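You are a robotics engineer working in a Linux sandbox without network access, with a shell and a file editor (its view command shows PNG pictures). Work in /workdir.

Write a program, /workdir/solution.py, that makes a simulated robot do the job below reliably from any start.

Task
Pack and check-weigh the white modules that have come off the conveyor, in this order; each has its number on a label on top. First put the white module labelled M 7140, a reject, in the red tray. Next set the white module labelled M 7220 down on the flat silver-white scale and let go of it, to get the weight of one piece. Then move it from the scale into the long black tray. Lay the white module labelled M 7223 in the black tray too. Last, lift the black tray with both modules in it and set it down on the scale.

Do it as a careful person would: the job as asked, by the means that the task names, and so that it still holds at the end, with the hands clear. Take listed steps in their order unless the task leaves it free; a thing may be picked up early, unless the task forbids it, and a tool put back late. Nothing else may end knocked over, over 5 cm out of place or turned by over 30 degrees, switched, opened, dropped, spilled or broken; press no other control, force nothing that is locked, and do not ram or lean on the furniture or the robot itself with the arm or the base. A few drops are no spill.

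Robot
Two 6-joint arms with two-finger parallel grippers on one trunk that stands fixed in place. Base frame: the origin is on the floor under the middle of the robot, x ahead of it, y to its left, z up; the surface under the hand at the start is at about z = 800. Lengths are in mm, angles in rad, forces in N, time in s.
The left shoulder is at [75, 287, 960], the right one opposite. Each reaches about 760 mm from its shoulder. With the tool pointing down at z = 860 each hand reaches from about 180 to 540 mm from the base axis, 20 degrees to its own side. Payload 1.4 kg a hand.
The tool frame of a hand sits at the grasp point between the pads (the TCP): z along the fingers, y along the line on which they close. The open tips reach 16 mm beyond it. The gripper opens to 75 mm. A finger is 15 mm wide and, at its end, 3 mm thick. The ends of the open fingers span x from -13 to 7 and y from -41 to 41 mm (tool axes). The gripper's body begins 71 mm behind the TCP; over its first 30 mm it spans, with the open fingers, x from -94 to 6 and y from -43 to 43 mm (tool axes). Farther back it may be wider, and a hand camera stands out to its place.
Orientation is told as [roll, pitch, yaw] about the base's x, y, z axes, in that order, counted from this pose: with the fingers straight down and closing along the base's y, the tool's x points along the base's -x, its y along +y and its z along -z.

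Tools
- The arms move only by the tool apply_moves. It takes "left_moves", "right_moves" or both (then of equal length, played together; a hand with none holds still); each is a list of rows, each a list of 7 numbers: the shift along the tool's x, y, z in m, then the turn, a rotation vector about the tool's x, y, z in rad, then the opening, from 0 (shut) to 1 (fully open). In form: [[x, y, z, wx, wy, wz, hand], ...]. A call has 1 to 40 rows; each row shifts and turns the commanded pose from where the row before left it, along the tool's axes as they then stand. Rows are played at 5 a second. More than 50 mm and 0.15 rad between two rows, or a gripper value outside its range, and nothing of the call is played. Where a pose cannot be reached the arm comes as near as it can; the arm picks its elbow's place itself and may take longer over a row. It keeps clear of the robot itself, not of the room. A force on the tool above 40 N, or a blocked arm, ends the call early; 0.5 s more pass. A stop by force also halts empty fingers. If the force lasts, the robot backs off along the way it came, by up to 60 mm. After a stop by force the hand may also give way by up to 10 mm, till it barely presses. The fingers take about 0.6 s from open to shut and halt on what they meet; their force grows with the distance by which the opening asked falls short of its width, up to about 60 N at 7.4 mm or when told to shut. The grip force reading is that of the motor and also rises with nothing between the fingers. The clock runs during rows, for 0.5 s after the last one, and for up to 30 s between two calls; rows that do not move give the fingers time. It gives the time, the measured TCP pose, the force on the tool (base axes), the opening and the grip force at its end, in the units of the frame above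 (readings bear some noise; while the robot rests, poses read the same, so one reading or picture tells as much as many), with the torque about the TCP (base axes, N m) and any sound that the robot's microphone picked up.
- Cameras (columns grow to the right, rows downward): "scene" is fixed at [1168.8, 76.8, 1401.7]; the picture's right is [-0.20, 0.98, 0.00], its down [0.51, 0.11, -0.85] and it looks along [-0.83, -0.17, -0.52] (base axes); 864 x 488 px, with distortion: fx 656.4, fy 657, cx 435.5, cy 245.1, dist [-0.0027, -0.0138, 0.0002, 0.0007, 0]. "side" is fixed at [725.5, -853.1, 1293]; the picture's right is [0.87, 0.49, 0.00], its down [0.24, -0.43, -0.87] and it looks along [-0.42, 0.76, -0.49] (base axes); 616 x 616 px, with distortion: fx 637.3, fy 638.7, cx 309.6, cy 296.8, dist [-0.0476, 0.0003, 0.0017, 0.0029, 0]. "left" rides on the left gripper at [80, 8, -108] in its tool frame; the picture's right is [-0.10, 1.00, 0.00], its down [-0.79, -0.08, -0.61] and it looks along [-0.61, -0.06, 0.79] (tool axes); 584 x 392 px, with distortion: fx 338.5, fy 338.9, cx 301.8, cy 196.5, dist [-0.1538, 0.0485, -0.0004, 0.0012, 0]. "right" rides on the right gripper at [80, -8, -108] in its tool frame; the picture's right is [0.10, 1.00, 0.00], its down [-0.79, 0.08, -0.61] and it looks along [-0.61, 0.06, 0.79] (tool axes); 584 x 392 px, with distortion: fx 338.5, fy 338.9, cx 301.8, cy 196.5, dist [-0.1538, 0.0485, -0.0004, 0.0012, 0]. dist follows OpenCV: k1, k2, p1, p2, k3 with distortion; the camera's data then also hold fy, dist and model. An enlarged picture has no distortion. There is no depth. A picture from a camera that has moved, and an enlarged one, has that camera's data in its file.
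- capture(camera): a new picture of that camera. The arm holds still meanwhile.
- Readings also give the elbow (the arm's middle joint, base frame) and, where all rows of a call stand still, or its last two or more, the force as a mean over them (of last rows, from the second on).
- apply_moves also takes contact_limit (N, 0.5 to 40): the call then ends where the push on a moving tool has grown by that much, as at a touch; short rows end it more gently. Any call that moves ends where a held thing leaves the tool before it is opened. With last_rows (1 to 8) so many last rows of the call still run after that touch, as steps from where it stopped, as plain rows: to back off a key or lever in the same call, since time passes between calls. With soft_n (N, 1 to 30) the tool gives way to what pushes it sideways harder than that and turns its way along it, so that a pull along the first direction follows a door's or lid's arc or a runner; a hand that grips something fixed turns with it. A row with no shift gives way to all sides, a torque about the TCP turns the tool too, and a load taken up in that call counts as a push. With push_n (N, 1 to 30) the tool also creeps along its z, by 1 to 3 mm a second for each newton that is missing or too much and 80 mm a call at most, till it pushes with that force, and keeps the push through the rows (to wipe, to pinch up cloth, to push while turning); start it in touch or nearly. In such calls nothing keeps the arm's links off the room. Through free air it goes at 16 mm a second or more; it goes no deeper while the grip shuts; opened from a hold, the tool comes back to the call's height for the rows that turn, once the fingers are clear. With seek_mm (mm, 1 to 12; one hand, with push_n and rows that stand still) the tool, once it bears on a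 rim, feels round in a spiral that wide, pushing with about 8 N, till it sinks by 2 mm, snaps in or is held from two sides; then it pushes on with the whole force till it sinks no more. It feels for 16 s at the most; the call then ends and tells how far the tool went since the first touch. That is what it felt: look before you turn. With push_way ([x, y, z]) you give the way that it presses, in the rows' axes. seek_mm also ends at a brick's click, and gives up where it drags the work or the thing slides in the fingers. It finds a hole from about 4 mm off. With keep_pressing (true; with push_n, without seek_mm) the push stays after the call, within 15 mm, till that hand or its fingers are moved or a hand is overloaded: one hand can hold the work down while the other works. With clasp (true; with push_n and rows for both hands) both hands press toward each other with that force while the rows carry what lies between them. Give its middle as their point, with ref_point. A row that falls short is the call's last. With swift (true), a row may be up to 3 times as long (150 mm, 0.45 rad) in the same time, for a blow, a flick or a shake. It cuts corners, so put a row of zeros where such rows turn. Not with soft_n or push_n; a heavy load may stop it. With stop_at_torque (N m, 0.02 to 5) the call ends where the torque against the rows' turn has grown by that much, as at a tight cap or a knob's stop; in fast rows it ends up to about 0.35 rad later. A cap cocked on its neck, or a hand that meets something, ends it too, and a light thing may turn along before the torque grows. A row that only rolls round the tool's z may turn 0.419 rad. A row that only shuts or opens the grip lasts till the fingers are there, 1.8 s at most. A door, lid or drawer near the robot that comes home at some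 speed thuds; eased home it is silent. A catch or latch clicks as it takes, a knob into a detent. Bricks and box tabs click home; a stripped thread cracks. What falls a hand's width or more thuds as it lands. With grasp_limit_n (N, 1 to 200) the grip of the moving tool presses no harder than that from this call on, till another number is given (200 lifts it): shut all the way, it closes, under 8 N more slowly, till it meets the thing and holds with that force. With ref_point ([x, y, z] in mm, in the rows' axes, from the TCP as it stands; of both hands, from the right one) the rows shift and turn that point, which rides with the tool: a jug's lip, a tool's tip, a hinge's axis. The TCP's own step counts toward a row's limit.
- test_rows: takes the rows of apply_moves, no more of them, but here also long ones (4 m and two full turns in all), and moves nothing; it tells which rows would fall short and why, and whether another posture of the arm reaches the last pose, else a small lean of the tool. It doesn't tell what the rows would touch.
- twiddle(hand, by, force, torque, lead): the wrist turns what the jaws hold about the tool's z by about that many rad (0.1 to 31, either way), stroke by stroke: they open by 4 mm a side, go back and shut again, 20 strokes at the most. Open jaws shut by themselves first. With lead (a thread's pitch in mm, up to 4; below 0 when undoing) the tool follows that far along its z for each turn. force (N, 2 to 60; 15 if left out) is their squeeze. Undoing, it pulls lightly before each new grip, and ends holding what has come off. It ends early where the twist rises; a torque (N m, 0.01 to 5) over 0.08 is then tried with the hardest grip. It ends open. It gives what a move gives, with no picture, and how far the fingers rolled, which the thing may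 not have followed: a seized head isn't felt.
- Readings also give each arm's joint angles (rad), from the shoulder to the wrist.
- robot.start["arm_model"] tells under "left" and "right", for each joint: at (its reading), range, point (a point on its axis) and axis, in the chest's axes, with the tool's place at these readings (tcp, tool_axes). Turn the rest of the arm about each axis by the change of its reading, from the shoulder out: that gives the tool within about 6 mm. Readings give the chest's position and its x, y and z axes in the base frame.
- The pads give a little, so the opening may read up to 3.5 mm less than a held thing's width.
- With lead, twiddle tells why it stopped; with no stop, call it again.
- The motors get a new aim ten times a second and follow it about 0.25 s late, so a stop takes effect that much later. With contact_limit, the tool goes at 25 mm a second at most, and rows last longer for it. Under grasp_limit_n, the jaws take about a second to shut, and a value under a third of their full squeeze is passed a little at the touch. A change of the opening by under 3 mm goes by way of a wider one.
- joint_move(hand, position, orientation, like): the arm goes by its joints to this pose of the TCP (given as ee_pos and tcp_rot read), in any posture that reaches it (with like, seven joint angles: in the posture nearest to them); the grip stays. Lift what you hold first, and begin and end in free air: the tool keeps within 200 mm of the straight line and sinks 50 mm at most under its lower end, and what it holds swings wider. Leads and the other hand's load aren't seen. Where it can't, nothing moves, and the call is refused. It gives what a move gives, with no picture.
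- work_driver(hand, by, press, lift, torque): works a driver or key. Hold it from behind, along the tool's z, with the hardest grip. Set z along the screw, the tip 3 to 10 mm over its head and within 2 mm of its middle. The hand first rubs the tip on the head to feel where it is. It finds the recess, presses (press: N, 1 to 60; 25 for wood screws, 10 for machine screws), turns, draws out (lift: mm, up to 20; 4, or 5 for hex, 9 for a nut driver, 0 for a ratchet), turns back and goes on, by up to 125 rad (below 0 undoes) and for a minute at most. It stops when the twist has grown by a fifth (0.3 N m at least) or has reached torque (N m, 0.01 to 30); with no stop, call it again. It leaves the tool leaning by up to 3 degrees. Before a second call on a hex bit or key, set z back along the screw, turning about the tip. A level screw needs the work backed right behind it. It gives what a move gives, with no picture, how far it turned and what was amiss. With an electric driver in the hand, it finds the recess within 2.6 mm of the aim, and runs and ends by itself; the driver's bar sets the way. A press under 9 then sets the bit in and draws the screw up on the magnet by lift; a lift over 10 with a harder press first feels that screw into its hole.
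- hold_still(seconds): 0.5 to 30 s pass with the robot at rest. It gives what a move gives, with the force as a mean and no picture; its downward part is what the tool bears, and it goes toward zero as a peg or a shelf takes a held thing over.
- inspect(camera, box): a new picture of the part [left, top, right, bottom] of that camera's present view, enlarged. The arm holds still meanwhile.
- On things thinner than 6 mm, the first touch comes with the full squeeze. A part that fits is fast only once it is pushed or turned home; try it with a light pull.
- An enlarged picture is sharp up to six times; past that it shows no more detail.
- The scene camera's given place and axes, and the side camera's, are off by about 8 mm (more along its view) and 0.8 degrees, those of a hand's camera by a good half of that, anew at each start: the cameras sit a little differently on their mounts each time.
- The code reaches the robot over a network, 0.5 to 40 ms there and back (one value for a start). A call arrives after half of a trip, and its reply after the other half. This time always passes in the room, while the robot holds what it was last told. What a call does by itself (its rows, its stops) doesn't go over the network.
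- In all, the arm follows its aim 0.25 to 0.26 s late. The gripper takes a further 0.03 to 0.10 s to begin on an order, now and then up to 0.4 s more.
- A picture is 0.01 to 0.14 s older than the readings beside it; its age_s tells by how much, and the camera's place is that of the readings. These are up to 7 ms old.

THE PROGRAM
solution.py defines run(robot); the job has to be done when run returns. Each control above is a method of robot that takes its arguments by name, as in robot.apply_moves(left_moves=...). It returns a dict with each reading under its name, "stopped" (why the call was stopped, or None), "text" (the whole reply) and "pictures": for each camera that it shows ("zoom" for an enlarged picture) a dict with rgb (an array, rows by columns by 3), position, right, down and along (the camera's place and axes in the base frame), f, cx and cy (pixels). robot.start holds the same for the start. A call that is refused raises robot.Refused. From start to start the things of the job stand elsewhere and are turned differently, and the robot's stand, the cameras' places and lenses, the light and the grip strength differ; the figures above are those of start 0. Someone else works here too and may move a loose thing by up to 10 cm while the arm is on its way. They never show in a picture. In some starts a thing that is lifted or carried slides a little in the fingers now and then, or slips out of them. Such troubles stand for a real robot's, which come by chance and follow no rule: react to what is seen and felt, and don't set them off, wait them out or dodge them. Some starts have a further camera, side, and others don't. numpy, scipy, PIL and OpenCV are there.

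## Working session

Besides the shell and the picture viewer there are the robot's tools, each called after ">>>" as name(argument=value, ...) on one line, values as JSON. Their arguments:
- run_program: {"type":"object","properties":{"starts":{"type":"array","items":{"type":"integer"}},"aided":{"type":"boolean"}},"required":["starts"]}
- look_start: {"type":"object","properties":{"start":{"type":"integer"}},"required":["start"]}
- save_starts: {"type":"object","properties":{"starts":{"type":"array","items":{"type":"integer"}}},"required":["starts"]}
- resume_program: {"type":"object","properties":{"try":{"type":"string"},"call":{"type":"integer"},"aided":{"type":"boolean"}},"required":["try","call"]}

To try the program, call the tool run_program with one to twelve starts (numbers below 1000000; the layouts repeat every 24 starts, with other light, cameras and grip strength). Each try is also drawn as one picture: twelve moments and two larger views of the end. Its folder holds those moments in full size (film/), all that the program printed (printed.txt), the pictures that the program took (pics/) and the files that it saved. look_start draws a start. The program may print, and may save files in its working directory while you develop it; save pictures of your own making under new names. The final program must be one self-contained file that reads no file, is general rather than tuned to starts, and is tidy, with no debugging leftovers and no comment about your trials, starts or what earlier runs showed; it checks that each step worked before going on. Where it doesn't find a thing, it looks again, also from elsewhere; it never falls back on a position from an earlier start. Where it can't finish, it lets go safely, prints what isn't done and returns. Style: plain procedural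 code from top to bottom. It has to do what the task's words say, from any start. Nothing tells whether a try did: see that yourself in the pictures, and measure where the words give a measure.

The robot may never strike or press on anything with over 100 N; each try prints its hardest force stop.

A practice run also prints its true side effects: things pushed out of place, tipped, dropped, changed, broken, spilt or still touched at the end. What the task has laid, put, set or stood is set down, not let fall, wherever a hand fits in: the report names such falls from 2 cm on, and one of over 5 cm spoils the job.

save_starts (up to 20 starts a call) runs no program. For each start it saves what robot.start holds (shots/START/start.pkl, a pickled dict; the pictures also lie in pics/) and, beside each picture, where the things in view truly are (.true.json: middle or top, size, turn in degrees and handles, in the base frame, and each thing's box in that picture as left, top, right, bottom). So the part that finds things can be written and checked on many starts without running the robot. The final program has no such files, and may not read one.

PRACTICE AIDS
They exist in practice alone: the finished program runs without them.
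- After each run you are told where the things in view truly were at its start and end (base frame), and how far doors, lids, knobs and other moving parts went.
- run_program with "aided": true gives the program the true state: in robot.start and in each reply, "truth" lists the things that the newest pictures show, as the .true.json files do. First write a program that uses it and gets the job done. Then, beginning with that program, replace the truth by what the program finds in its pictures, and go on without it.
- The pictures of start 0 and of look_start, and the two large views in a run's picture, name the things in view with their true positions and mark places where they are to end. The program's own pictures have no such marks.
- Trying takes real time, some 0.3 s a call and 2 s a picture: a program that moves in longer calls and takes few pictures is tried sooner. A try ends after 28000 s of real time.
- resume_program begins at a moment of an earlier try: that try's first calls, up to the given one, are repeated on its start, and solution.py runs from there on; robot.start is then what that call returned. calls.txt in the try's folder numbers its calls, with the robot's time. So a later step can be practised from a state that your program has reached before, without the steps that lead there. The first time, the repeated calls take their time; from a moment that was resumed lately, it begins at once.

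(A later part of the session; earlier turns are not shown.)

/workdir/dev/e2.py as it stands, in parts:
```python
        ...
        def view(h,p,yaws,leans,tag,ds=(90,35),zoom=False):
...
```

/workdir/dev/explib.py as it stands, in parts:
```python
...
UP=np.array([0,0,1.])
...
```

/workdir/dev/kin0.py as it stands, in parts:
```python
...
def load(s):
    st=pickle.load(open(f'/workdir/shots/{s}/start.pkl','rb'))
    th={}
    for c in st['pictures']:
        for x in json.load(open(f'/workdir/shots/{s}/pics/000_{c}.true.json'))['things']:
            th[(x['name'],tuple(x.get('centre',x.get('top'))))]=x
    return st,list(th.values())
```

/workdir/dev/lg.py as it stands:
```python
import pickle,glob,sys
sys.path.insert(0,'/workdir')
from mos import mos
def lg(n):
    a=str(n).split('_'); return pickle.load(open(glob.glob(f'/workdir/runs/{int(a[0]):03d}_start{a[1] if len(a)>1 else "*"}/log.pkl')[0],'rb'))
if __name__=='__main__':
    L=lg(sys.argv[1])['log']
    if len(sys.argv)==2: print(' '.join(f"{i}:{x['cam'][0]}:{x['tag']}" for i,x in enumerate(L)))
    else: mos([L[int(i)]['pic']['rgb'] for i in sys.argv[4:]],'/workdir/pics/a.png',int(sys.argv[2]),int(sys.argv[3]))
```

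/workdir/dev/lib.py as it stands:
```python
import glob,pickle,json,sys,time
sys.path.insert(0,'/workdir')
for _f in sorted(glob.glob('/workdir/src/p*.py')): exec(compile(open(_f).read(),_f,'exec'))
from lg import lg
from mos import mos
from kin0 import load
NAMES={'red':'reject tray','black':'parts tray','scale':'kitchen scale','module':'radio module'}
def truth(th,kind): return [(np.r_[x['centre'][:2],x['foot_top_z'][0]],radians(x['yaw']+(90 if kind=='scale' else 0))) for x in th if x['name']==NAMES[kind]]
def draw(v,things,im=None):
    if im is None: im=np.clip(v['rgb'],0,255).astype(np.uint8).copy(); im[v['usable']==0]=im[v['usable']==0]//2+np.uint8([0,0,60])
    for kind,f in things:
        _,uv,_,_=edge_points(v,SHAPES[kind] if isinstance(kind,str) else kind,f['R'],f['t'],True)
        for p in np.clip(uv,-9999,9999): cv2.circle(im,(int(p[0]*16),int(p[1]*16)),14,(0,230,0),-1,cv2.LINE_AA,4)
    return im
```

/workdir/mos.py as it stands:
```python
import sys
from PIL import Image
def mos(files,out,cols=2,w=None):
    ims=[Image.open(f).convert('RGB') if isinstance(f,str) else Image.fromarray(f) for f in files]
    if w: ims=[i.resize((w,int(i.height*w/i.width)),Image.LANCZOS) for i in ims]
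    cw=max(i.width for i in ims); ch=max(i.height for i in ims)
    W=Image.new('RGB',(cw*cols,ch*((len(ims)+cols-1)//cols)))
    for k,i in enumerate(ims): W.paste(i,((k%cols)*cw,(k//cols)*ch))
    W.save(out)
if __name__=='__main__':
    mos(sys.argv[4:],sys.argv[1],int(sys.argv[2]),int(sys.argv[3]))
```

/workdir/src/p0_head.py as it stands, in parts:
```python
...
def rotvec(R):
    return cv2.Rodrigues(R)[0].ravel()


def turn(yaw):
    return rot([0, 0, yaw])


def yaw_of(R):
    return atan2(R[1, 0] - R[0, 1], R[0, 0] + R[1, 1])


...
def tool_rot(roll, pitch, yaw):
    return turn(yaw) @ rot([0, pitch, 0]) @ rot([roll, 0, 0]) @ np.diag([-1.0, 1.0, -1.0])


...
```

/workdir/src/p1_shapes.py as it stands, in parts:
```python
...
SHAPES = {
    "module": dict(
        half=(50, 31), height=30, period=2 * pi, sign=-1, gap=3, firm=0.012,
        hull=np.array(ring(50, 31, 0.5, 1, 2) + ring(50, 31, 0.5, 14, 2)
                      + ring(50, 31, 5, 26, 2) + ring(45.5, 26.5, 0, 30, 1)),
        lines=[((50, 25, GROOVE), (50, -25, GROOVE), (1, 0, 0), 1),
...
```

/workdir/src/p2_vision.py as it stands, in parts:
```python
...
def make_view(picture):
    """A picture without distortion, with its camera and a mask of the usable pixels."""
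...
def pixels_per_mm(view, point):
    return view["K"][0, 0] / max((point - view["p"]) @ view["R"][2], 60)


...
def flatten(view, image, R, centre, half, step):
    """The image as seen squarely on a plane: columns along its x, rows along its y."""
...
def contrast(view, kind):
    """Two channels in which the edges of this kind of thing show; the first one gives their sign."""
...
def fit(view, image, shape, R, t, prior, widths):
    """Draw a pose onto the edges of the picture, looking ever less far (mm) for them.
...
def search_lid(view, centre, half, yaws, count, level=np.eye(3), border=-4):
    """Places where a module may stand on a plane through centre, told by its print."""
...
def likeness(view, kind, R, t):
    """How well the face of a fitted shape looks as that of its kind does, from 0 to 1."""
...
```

View /workdir/start0/pics/000_scene.png

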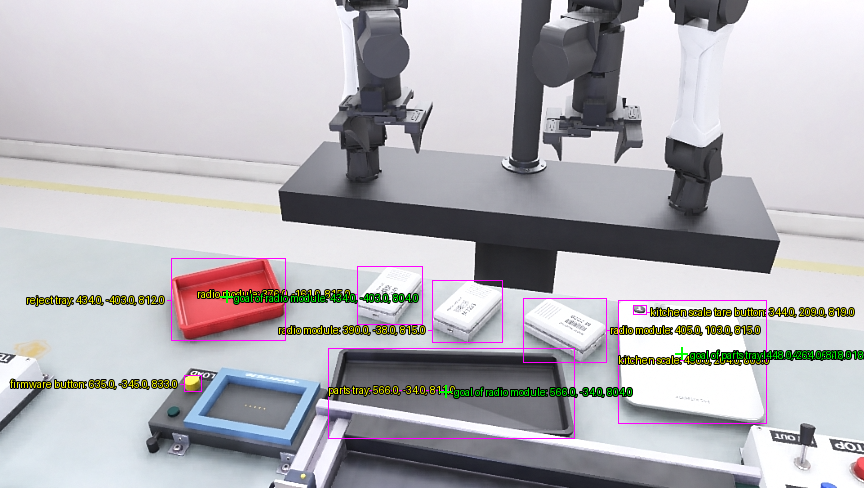

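```bash
cd /workdir/dev; python3 lg.py 5; python3 lg.py 6_7; python3 - <<'E'
from lib import *
for s in range(0,24):
    st,th=load(s)
    print(s,np.round(st['pictures']['scene']['position']),np.round(st['pictures']['side']['position']),st['pictures']['scene']['rgb'].shape, round(st['pictures']['scene']['f']), [ (np.round(t[0][:2]).astype(int).tolist(),round(np.degrees(t[1]))) for k in('module','red','black','scale') for t in truth(th,k)])
E
```

```text
0:r:m0 hover 1:r:m0 hoverz 2:r:m0 near 3:r:m0 at 4:r:m0 up 5:s:m0 up 6:r:red hover 7:r:red above 8:s:red above 9:r:red after 10:s:red after 11:l:m2 hover 12:l:m2 hoverz 13:l:m2 near 14:l:m2 at 15:l:m2 up 16:s:m2 up 17:l:scale hover 18:l:scale above 19:s:scale above 20:l:scale after 21:s:scale after 22:l:m2b hover 23:l:m2b hoverz 24:l:m2b near 25:l:m2b at 26:l:m2b up 27:s:m2b up 28:l:slotL hover 29:l:slotL above 30:s:slotL above 31:l:slotL after 32:s:slotL after 33:r:m1 hover 34:r:m1 hoverz 35:r:m1 near 36:r:m1 at 37:r:m1 up 38:s:m1 up 39:r:slotR hover 40:r:slotR above 41:s:slotR above 42:r:slotR after 43:s:slotR after 44:l:rim hover 45:l:rim near 46:l:rim at 47:l:rim up 48:s:rim up 49:l:over scale 50:s:over scale 51:s:over scale 52:s:touch 53:l:end 54:l:end 55:s:end
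0:l:park 1:r:park 2:s:park 3:s:park 4:s:zoom 5:s:zoom 6:s:zoom 7:s:zoom 8:s:zoom 9:s:zoom 10:r:mod 90 11:r:mod 35 12:r:mod z 13:r:mod 90 14:r:mod 35 15:r:mod z 16:r:slot 90 17:r:slot 45 18:r:red 90 19:r:red 45 20:r:rim 110 21:r:rim 30 22:l:mod 90 23:l:mod 35 24:l:mod z 25:l:mod 90 26:l:mod 35 27:l:mod z 28:l:slot 90 29:l:slot 45 30:l:scale 130 31:l:scale 45 32:l:rim 110 33:l:rim 30
0 [1169.   77. 1402.] [ 726. -853. 1293.] (488, 864, 3) 656 [([376, -161], 169), ([405, 103], -121), ([390, -38], 158), ([434, -403], -54), ([566, -34], 100), ([430, 264], 0)]
1 [ 986. -466. 1527.] [ 576. -905. 1257.] (488, 864, 3) 510 [([405, -381], -69), ([431, 47], -107), ([438, -98], 144), ([552, -359], 104), ([586, -67], 91), ([480, 218], 0)]
2 [ 896.  408. 1557.] [ 542. -921. 1137.] (488, 864, 3) 573 [([420, -273], -5), ([384, 103], 90), ([447, -32], -102), ([564, -292], -90), ([603, -31], 91), ([480, 300], 0)]
3 [ 636. -762. 1496.] [ 480.  829. 1204.] (488, 864, 3) 515 [([441, -256], -109), ([488, 122], 16), ([494, -76], -16), ([630, 5], -90), ([530, 305], 0)]
4 [1125. -247. 1535.] [-268. 1055. 1318.] (488, 864, 3) 618 [([436, -144], -114), ([463, 213], -104), ([480, 93], 0), ([630, 143], -90), ([530, 443], 0)]
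5 [1170. -310. 1495.] [ 602. -940. 1177.] (488, 864, 3) 653 [([440, -209], -80), ([432, 112], 109), ([435, -18], -100), ([527, -367], 16), ([643, -25], -69), ([507, 280], 0)]
6 [1015. -536. 1416.] [ 535.  743. 1219.] (488, 864, 3) 554 [([440, -246], 89), ([422, 23], 12), ([435, -92], -105), ([501, -398], -1), ([580, -85], -90), ([480, 215], 0)]
7 [ 959. -517. 1409.] [-301. 1084. 1141.] (488, 864, 3) 625 [([391, -163], 98), ([341, 210], -77), ([395, 30], 34), ([510, -153], -90), ([563, 100], 99), ([430, 407], 0)]
8 [ 847.  456. 1610.] [ 760. -893. 1178.] (488, 864, 3) 588 [([426, -179], -29), ([399, 118], 177), ([413, -50], -40), ([538, -378], 125), ([619, 22], -113), ([480, 281], 0)]
9 [ 898. -479. 1567.] [ 532.  825. 1226.] (488, 864, 3) 478 [([422, -287], 110), ([391, 96], 79), ([431, -37], 64), ([561, -317], 83), ([608, -31], -90), ([480, 269], 0)]
10 [1131. -379. 1455.] [1201.  415. 1231.] (488, 864, 3) 656 [([399, -170], 0), ([383, 150], 107), ([414, 5], 92), ([462, -314], -112), ([616, 31], 40), ([449, 330], 0)]
11 [ 938.  -29. 1659.] [ 358. 1157. 1347.] (488, 864, 3) 644 [([399, -128], 86), ([397, 148], -170), ([416, 22], -80), ([513, -294], 3), ([548, 30], -90), ([448, 330], 0)]
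12 [1095.   65. 1484.] [ 528. -734. 1272.] (488, 864, 3) 655 [([404, -252], 160), ([401, 115], 146), ([430, 12], 0), ([559, -187], 94), ([580, 62], -90), ([480, 362], 0)]
13 [ 837. -740. 1462.] [ 343.  776. 1152.] (488, 864, 3) 523 [([418, -253], 163), ([428, 42], 156), ([456, -115], 95), ([453, -412], -156), ([634, -90], 81), ([480, 230], 0)]
14 [ 973.  458. 1589.] [ 699. -841. 1270.] (488, 864, 3) 572 [([476, -76], -75), ([505, 209], 95), ([483, 63], -121), ([524, -294], -128), ([630, 79], -90), ([530, 379], 0)]
15 [ 788. -424. 1650.] [1255. -831. 1340.] (488, 864, 3) 472 [([365, -324], -6), ([378, 70], -82), ([378, -87], 59), ([504, -350], 177), ([533, -107], -99), ([430, 224], 0)]
16 [1080. -182. 1611.] [ 512. -958. 1199.] (488, 864, 3) 621 [([411, -259], 164), ([425, 29], -77), ([425, -101], -85), ([557, -402], 11), ([596, -73], -105), ([480, 265], 0)]
17 [ 982.  256. 1589.] [ 394. -945. 1183.] (488, 864, 3) 645 [([335, -200], -80), ([339, 90], -55), ([388, -39], 82), ([472, -377], -31), ([577, 7], 79), ([430, 291], 0)]
18 [1138.   36. 1517.] [ 598.  853. 1308.] (488, 864, 3) 656 [([427, -131], -2), ([419, 208], -139), ([444, 51], -65), ([560, -155], -90), ([580, 105], -90), ([480, 405], 0)]
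19 [ 411.  570. 1487.] [ 918.  556. 1139.] (488, 864, 3) 495 [([406, -417], -66), ([432, -20], -157), ([432, -144], -20), ([556, -413], -8), ([577, -133], -90), ([480, 157], 0)]
20 [1078. -140. 1511.] [ 960.  514. 1240.] (488, 864, 3) 652 [([408, -325], 17), ([387, 44], -86), ([444, -82], 56), ([560, -324], -90), ([580, -64], -90), ([480, 236], 0)]
21 [ 980. -201. 1719.] [ 714. -812. 1289.] (488, 864, 3) 563 [([484, -90], -96), ([464, 206], 105), ([501, 69], -81), ([593, -180], 96), ([651, 140], 93), ([530, 427], 0)]
22 [ 927. -350. 1581.] [ 805. -779. 1123.] (488, 864, 3) 552 [([377, -190], 121), ([393, 149], 6), ([390, 11], 107), ([535, -194], 177), ([530, 56], -90), ([430, 356], 0)]
23 [1023. -339. 1569.] [ 821.  690. 1162.] (488, 864, 3) 561 [([411, -343], -164), ([430, 76], -113), ([407, -70], 135), ([560, -305], -90), ([589, -60], -102), ([480, 255], 0)]
```

```bash
cd /workdir/dev; python3 lg.py 5 3 520 0 2 3 6 7 9 17 22 24 28 29 39 44 45 47
```

```text
(no output)
```

View /workdir/pics/a.png

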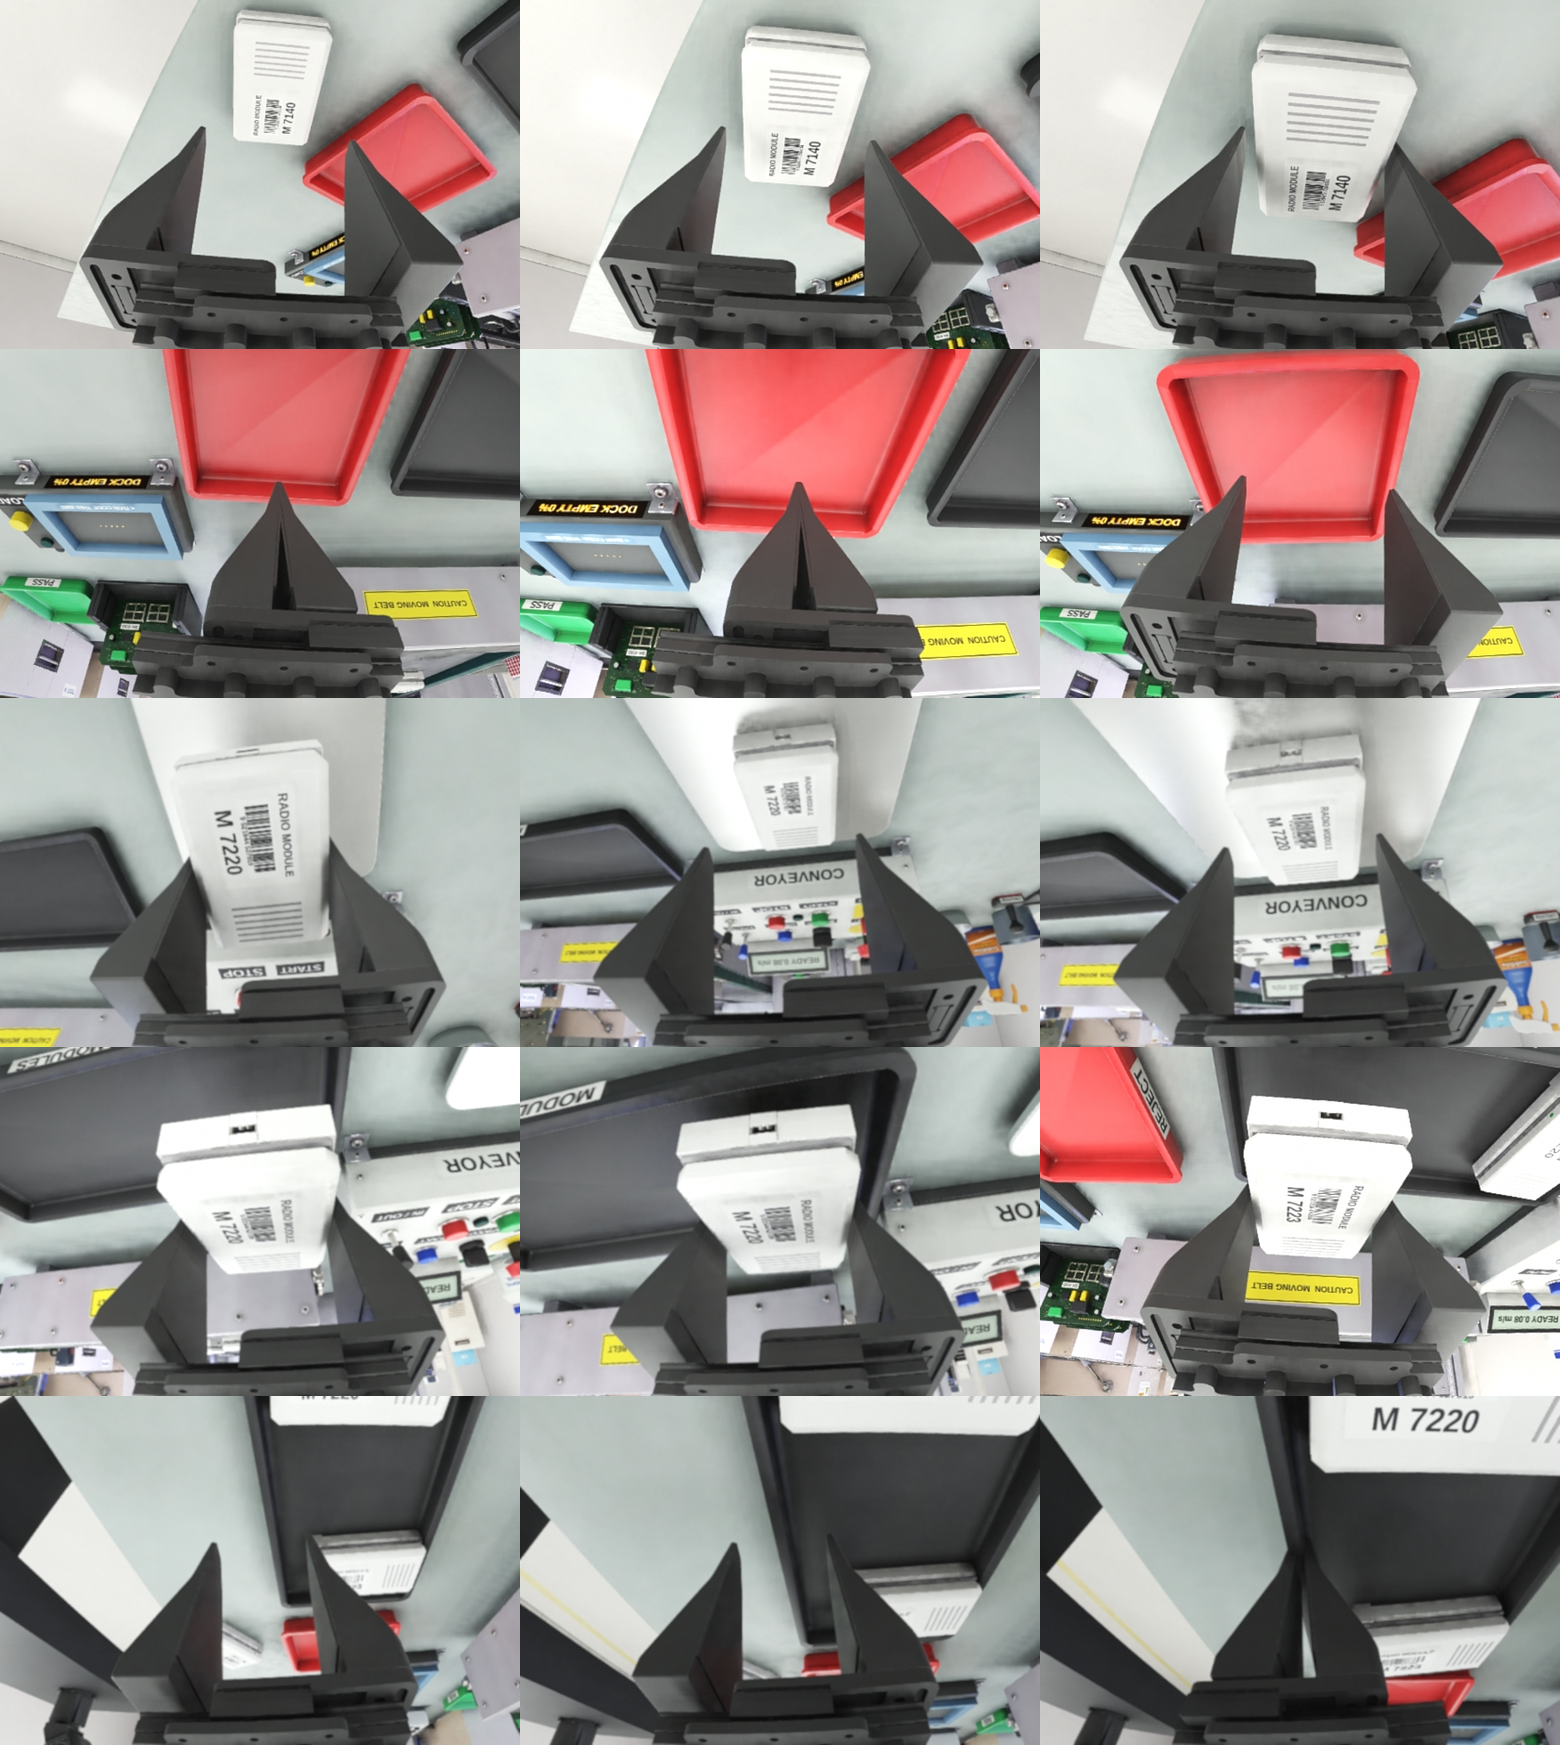

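```bash
cd /workdir/dev; cat > t2.py <<'E'
from lib import *
out=[]
for run,idx in(('6_7',(12,15,27)),('6_20',(12,15,24,27)),('6_11',(12,15,27))):
  L=lg(run)['log']
  for i in idx:
    x=L[i]; v=make_view(x['pic']); F=[]
    for dz in(-10,0,10):
      c=np.r_[x['read'][x['cam']+'_ee_pos'][:2],800+dz]
      for sc,p,y in search_lid(v,c,(60,60),np.radians(np.arange(0,360,10)),2):
        f=fit(v,contrast(v,'module'),SHAPES['module'],turn(y),p,(turn(y),p,[20,20,12,.07,.07,.3]),(6,4,2,1)); F.append((f['score']*likeness(v,'module',f['R'],f['t']),f))
    s,f=max(F,key=lambda a:a[0]); print(run,i,round(s,2),v['rgb'].shape,round(pixels_per_mm(v,f['t']),1))
    im=flatten(v,v['rgb'],f['R']@np.diag([1,-1,-1.]),f['t']+f['R']@[-18,-11,30.3],(18,6),1/14).clip(0,255).astype(np.uint8).copy()
    for X in range(-35,0,5): cv2.line(im,(int((X+36)*14),0),(int((X+36)*14),8),(255,0,0),1)
    for Y in(-15,-10): cv2.line(im,(0,int((-5-Y)*14)),(8,int((-5-Y)*14)),(255,0,0),1)
    out.append(im)
mos(out,'../pics/a.png',3,505)
L=lg('6_20')['log']
print([ (np.round(t[0]),round(np.degrees(t[1]))) for i in(2,10,11,12,13) for t in truth(L[i]['truth'],'module') if t[0][1]<-200])
st=lg(5)['start']; print(st['arm_model']['left']['range'],st['arm_model']['left']['axis'])
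for x in lg(5)['log']:
    if x['cam']!='scene' and x['cam']!='side':
        h=x['cam'];R=tool_rot(*x['read'][h+'_tcp_rot']); print(np.round(R.T@(np.array(x['pic']['position'])-x['read'][h+'_ee_pos']),1).tolist(),end=' ')
E
python3 t2.py
```

```text
6_7 12 0.93 (391, 584, 3) 2.9
6_7 15 0.85 (391, 584, 3) 3.0
6_7 27 0.79 (391, 584, 3) 3.2
6_20 12 0.21 (391, 584, 3) 2.7
6_20 15 0.81 (391, 584, 3) 3.3
6_20 24 0.85 (391, 584, 3) 2.8
6_20 27 0.04 (462, 654, 3) 1.4
6_11 12 0.83 (391, 584, 3) 2.8
6_11 15 0.4 (391, 584, 3) 3.0
6_11 27 0.83 (391, 584, 3) 3.0
[(array([ 408., -325.,  800.]), 17), (array([ 408., -325.,  800.]), 17), (array([ 416., -288.,  800.]), 21), (array([ 417., -284.,  800.]), 21), (array([ 424., -254.,  800.]), 23)]
[[-2.58309, 3.01942], [-1.53589, 2.05949], [0.0, 0.0], [0.03491, 3.05433], [-1.53589, 1.53589], [0.03491, 3.10669], [-2.05949, 2.05949]] [[0.0, 0.0, -1.0], [0.4415, 0.8973, 0.0], [0.0, 0.0, 0.0], [0.4415, 0.8973, 0.0], [0.4415, 0.8973, 0.0], [0.8972, -0.4415, 0.0081], [-0.003, 0.0121, 0.9999]]
[76.7, -7.4, -105.0] [76.7, -7.4, -105.0] [76.7, -7.4, -104.8] [77.0, -7.5, -105.1] [77.0, -7.5, -104.9] [77.1, -8.0, -104.8] [77.2, -7.8, -105.0] [77.3, -8.3, -104.8] [79.7, 7.7, -107.8] [79.7, 7.7, -107.8] [79.3, 8.0, -107.8] [79.6, 8.1, -107.8] [79.4, 7.9, -107.8] [79.3, 8.1, -107.7] [79.3, 7.9, -107.7] [79.5, 7.8, -107.7] [79.8, 7.9, -107.5] [79.8, 7.9, -107.5] [79.7, 7.8, -107.5] [79.4, 8.1, -107.6] [79.6, 7.9, -107.9] [79.8, 7.8, -107.8] [79.5, 7.7, -107.6] [79.4, 8.0, -107.6] [77.6, -8.1, -105.1] [77.6, -8.1, -105.1] [78.2, -7.8, -105.0] [77.8, -7.8, -105.3] [77.9, -8.2, -105.0] [77.1, -8.0, -105.0] [77.0, -8.0, -105.0] [77.2, -8.0, -104.9] [80.1, 8.0, -107.5] [79.6, 8.5, -107.8] [79.6, 8.2, -107.9] [79.8, 8.4, -107.7] [79.7, 8.2, -107.8] [79.9, 8.3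, -107.8] [79.4, 7.7, -107.6] 
```

View /workdir/pics/a.png

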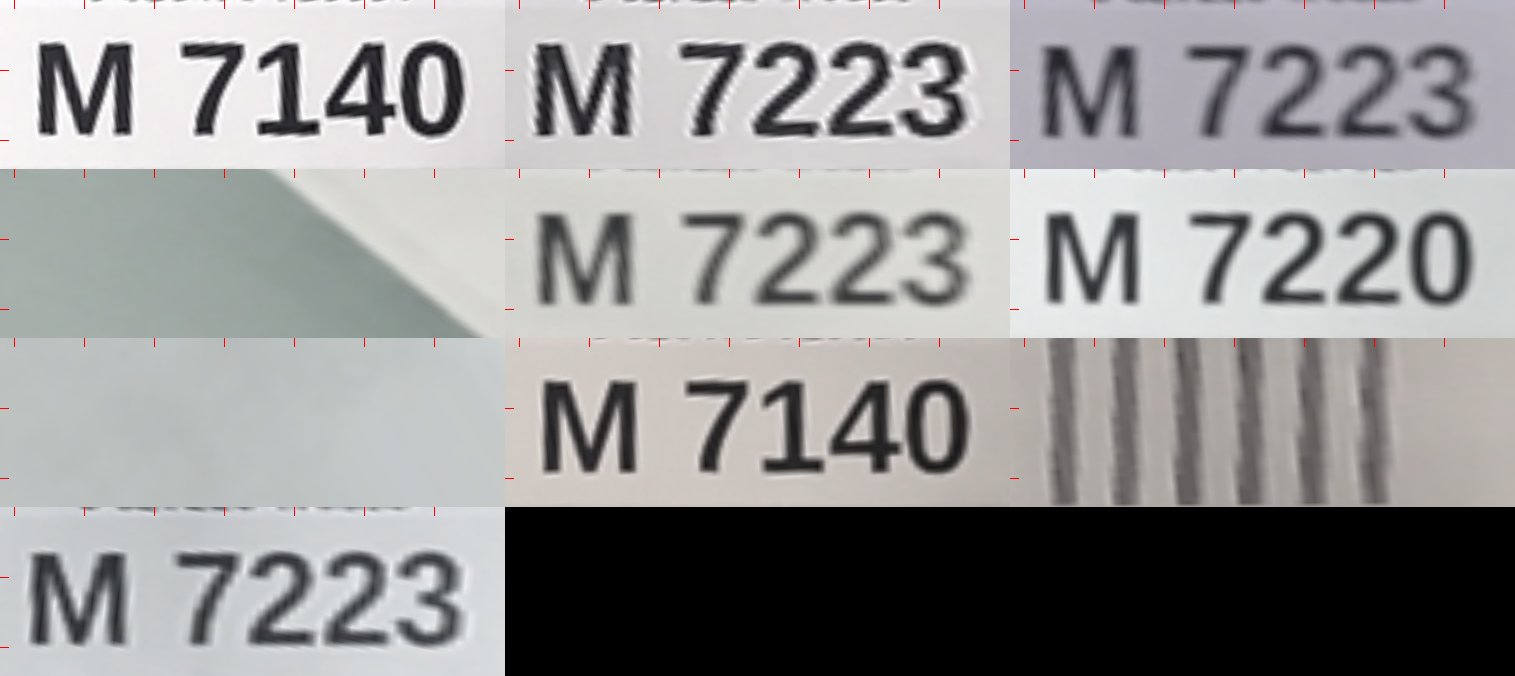

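```bash
cd /workdir; python3 - <<'E'
s=open('src/p1_shapes.py').read()
s=s.rstrip()+'''
# The digits 0 to 9 as pen strokes through points "xy" of a grid.
DIGITS = ["40 11 04 05 18 49 59 88 95 94 81 50 40", "17 59 50 10 90", "17 28 49 69 88 97 85 22 10 90",
          "07 29 69 88 87 75 45 74 93 92 70 30 02", "70 79 69 03 02 92", "89 19 15 56 85 93 81 50 20 02",
          "88 59 28 05 03 11 40 71 93 85 56 25 03", "09 99 98 55 43 30",
          "45 16 18 49 88 86 45 13 01 40 91 83 45", "11 40 71 94 96 88 59 28 06 14 43 74 96"]


'''
open('src/p1_shapes.py','w').write(s)
s=open('src/p2_vision.py').read()
s=s.rstrip()+'''


def read_number(view, R, t):
    """The four digits on a module's label, or None where they are not clear."""
    plane = (R * [1, -1, -1], t + R @ [-12.95, -11.3, 30.3], (12.4, 6), 5.2 / 26)
    if flatten(view, view["usable"], *plane)[12:-12, 8:-8].min() < 0.99:
        return None
    ink = -flatten(view, view["rgb"].mean(2), *plane)
    matches = []
    for strokes in DIGITS:
        points = np.array([[4.6 + 1.85 * int(x), 33.5 - 3 * int(y)] for x, y in strokes.split()])
        drawn = cv2.polylines(np.zeros((164, 104), np.float32), [np.int32(4 * points + 2)], False, 1, 23)
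        drawn = cv2.GaussianBlur(drawn, (0, 0), 4 + 10 / pixels_per_mm(view, t))[2::4, 2::4]
        match = cv2.matchTemplate(ink, drawn, cv2.TM_CCOEFF_NORMED)
        matches.append([cv2.dilate(match, np.ones((3, 3)))[:, 26 * k:26 * k + 21] for k in range(4)])
    matches = np.array(matches).reshape(10, 4, -1)
    best = matches[:, :, matches.max(0).sum(0).argmax()]
    ranked = np.sort(best, axis=0)
    if DBG: print(''.join(map(str, best.argmax(0))), ranked[-1].round(2), (ranked[-1]-ranked[-2]).round(2))
    if ranked[-1].min() < 0.6 or (ranked[-1] - ranked[-2]).min() < 0.02:
        return None
    return "".join(map(str, best.argmax(0)))
DBG=1

'''
open('src/p2_vision.py','w').write(s)
E
cd dev; cat > t2.py <<'E'
from lib import *
for run in('6_7','6_20','6_11','5'):
  L=lg(run)['log']
  for i,x in enumerate(L):
    if not(x['tag'] in('mod 90','mod 35','zoom') or x['tag'][0]=='m' and x['tag'][-5:] in('hover',' near')) or x['tag']=='zoom' and i>6: continue
    v=make_view(x['pic']); F=[]
    for dz in(-10,0,10):
      if x['tag']=='zoom':
        d=v['K'];d=np.linalg.inv(d)@[v['rgb'].shape[1]/2,v['rgb'].shape[0]/2,1]@v['R']; c=v['p']+d*(820+dz-v['p'][2])/d[2]-20*UP
      else:
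        R=tool_rot(*x['read'][x['cam']+'_tcp_rot']); c=x['read'][x['cam']+'_ee_pos']+R[:,2]*(90 if x['tag'][-2:] in('90','er') else 35);c[2]-=22-dz
      for sc,p,y in search_lid(v,c,(60,60),np.radians(np.arange(0,360,10)),2):
        f=fit(v,contrast(v,'module'),SHAPES['module'],turn(y),p,(turn(y),p,[20,20,12,.07,.07,.3]),(6,4,2,1)); F.append((f['score']*likeness(v,'module',f['R'],f['t']),f))
    s,f=max(F,key=lambda a:a[0]); print(run,i,x['tag'],round(s,2),round(pixels_per_mm(v,f['t']),1),np.degrees(rotvec(f['R']@turn(-yaw_of(f['R']))))[:2].round(1),end=' '); 
    if not read_number(v,f['R'],f['t']): print('NONE')
E
python3 t2.py
```

```text
6_7 4 zoom 0.77 4.7 [ 0.4 -0.8] 7140 [0.9  0.87 0.86 0.89] [0.3  0.31 0.31 0.24]
6_7 5 zoom 0.8 4.7 [-0.5 -0.3] 7223 [0.91 0.87 0.87 0.82] [0.32 0.29 0.31 0.16]
6_7 6 zoom 0.84 4.8 [ 0.8 -0. ] 7220 [0.93 0.87 0.87 0.9 ] [0.33 0.29 0.3  0.23]
6_7 10 mod 90 0.87 1.5 [ 2.2 -0.6] 7140 [0.91 0.9  0.89 0.89] [0.17 0.26 0.22 0.22]
6_7 11 mod 35 0.89 1.8 [ 2.4 -1. ] 7140 [0.9  0.9  0.88 0.92] [0.21 0.27 0.24 0.22]
6_7 13 mod 90 0.72 1.6 [ 3.9 -0.2] 7223 [0.92 0.89 0.88 0.89] [0.15 0.28 0.27 0.21]
6_7 14 mod 35 0.72 1.9 [ 4.4 -0.4] 7223 [0.91 0.9  0.89 0.85] [0.21 0.29 0.29 0.18]
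6_7 22 mod 90 0.82 1.5 [-0.7 -1.9] 7220 [0.96 0.94 0.92 0.96] [0.19 0.23 0.24 0.18]
6_7 23 mod 35 0.82 1.8 [-0.5 -2.3] 7220 [0.95 0.95 0.95 0.95] [0.2  0.28 0.27 0.23]
6_7 25 mod 90 0.64 1.6 [-2.2 -1. ] 7223 [0.97 0.93 0.92 0.88] [0.23 0.16 0.22 0.14]
6_7 26 mod 35 0.59 2.1 [-1.8 -1.1] 7223 [0.96 0.92 0.89 0.86] [0.2  0.26 0.24 0.14]
6_20 4 zoom 0.83 4.8 [-0.1 -0. ] 7140 [0.93 0.9  0.9  0.92] [0.3  0.33 0.33 0.24]
6_20 5 zoom 0.83 4.7 [-0.9 -0.2] 7223 [0.92 0.88 0.88 0.84] [0.3  0.28 0.29 0.17]
6_20 6 zoom 0.8 4.7 [ 0.6 -0.7] 7220 [0.93 0.88 0.88 0.9 ] [0.32 0.29 0.31 0.23]
6_20 10 mod 90 0.82 1.6 [-0.6  1.2] 7140 [0.95 0.97 0.97 0.95] [0.2  0.29 0.24 0.23]
6_20 11 mod 35 0.22 1.4 [-0.3 -0.5] 7777 [0.44 0.42 0.42 0.47] [0.33 0.34 0.4  0.19]
NONE
6_20 13 mod 90 0.57 1.7 [-0.6  0.8] 7223 [0.96 0.93 0.92 0.87] [0.17 0.18 0.26 0.17]
6_20 14 mod 35 0.55 2.1 [-0.6  0.5] 7223 [0.95 0.91 0.87 0.87] [0.2  0.26 0.23 0.18]
6_20 22 mod 90 0.8 1.4 [-3.6 -0. ] 7220 [0.96 0.95 0.93 0.96] [0.18 0.29 0.32 0.22]
6_20 23 mod 35 0.8 1.8 [-3.5 -0.1] 7220 [0.95 0.92 0.94 0.95] [0.22 0.29 0.29 0.25]
6_11 4 zoom 0.66 4.8 [0.  1.8] 7140 [0.9  0.88 0.87 0.9 ] [0.28 0.32 0.31 0.21]
6_11 5 zoom 0.75 4.7 [ 0.6 -0.6] 7223 [0.9  0.87 0.87 0.83] [0.31 0.28 0.28 0.16]
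6_11 6 zoom 0.7 4.7 [0.5 0.3] 7220 [0.91 0.87 0.87 0.9 ] [0.3  0.26 0.27 0.23]
6_11 10 mod 90 0.84 1.5 [-0.3 -2.4] 7140 [0.92 0.93 0.91 0.93] [0.18 0.3  0.21 0.23]
6_11 11 mod 35 0.86 1.8 [-0.5 -2.7] 7140 [0.91 0.92 0.92 0.91] [0.23 0.28 0.25 0.26]
6_11 13 mod 90 0.75 1.5 [ 0.4 -2.5] 7223 [0.89 0.88 0.89 0.85] [0.06 0.13 0.17 0.09]
6_11 14 mod 35 0.27 1.8 [-1.2 -0.9] 1117 [0.77 0.77 0.67 0.33] [0.26 0.25 0.2  0.3 ]
NONE
6_11 22 mod 90 0.86 1.5 [-1.8 -2.3] 7220 [0.94 0.94 0.91 0.92] [0.17 0.26 0.22 0.23]
6_11 23 mod 35 0.85 1.9 [-2.  -2.6] 7220 [0.94 0.9  0.91 0.92] [0.21 0.3  0.31 0.27]
6_11 25 mod 90 0.49 1.5 [-2.3 -2.8] 7223 [0.92 0.9  0.89 0.83] [0.16 0.19 0.2  0.13]
6_11 26 mod 35 0.63 1.9 [-2.5 -2.7] 7223 [0.94 0.91 0.89 0.86] [0.22 0.22 0.22 0.14]
5 0 m0 hover 0.81 1.4 [-1.9 -1.6] 7140 [0.95 0.96 0.95 0.94] [0.18 0.22 0.2  0.25]
5 2 m0 near 0.82 1.8 [-2.1 -1.7] 7140 [0.96 0.95 0.92 0.93] [0.2  0.25 0.24 0.19]
5 11 m2 hover 0.83 1.4 [-1.  -2.9] 7220 [0.97 0.94 0.95 0.97] [0.21 0.21 0.23 0.18]
5 13 m2 near 0.85 1.8 [-1.3 -3.1] 7220 [0.97 0.93 0.94 0.96] [0.22 0.27 0.28 0.19]
5 22 m2b hover 0.46 1.5 [-0.4 -2.2] 7220 [0.95 0.9  0.86 0.83] [0.15 0.2  0.17 0.05]
5 24 m2b near 0.43 1.9 [-0.4 -2.1] 7220 [0.95 0.91 0.87 0.87] [0.17 0.18 0.2  0.15]
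5 33 m1 hover 0.66 1.5 [-0.9 -0.6] 7223 [0.95 0.92 0.91 0.88] [0.16 0.28 0.21 0.2 ]
5 35 m1 near 0.73 1.8 [-0.8 -0.6] 7223 [0.94 0.92 0.91 0.87] [0.21 0.28 0.29 0.12]
```

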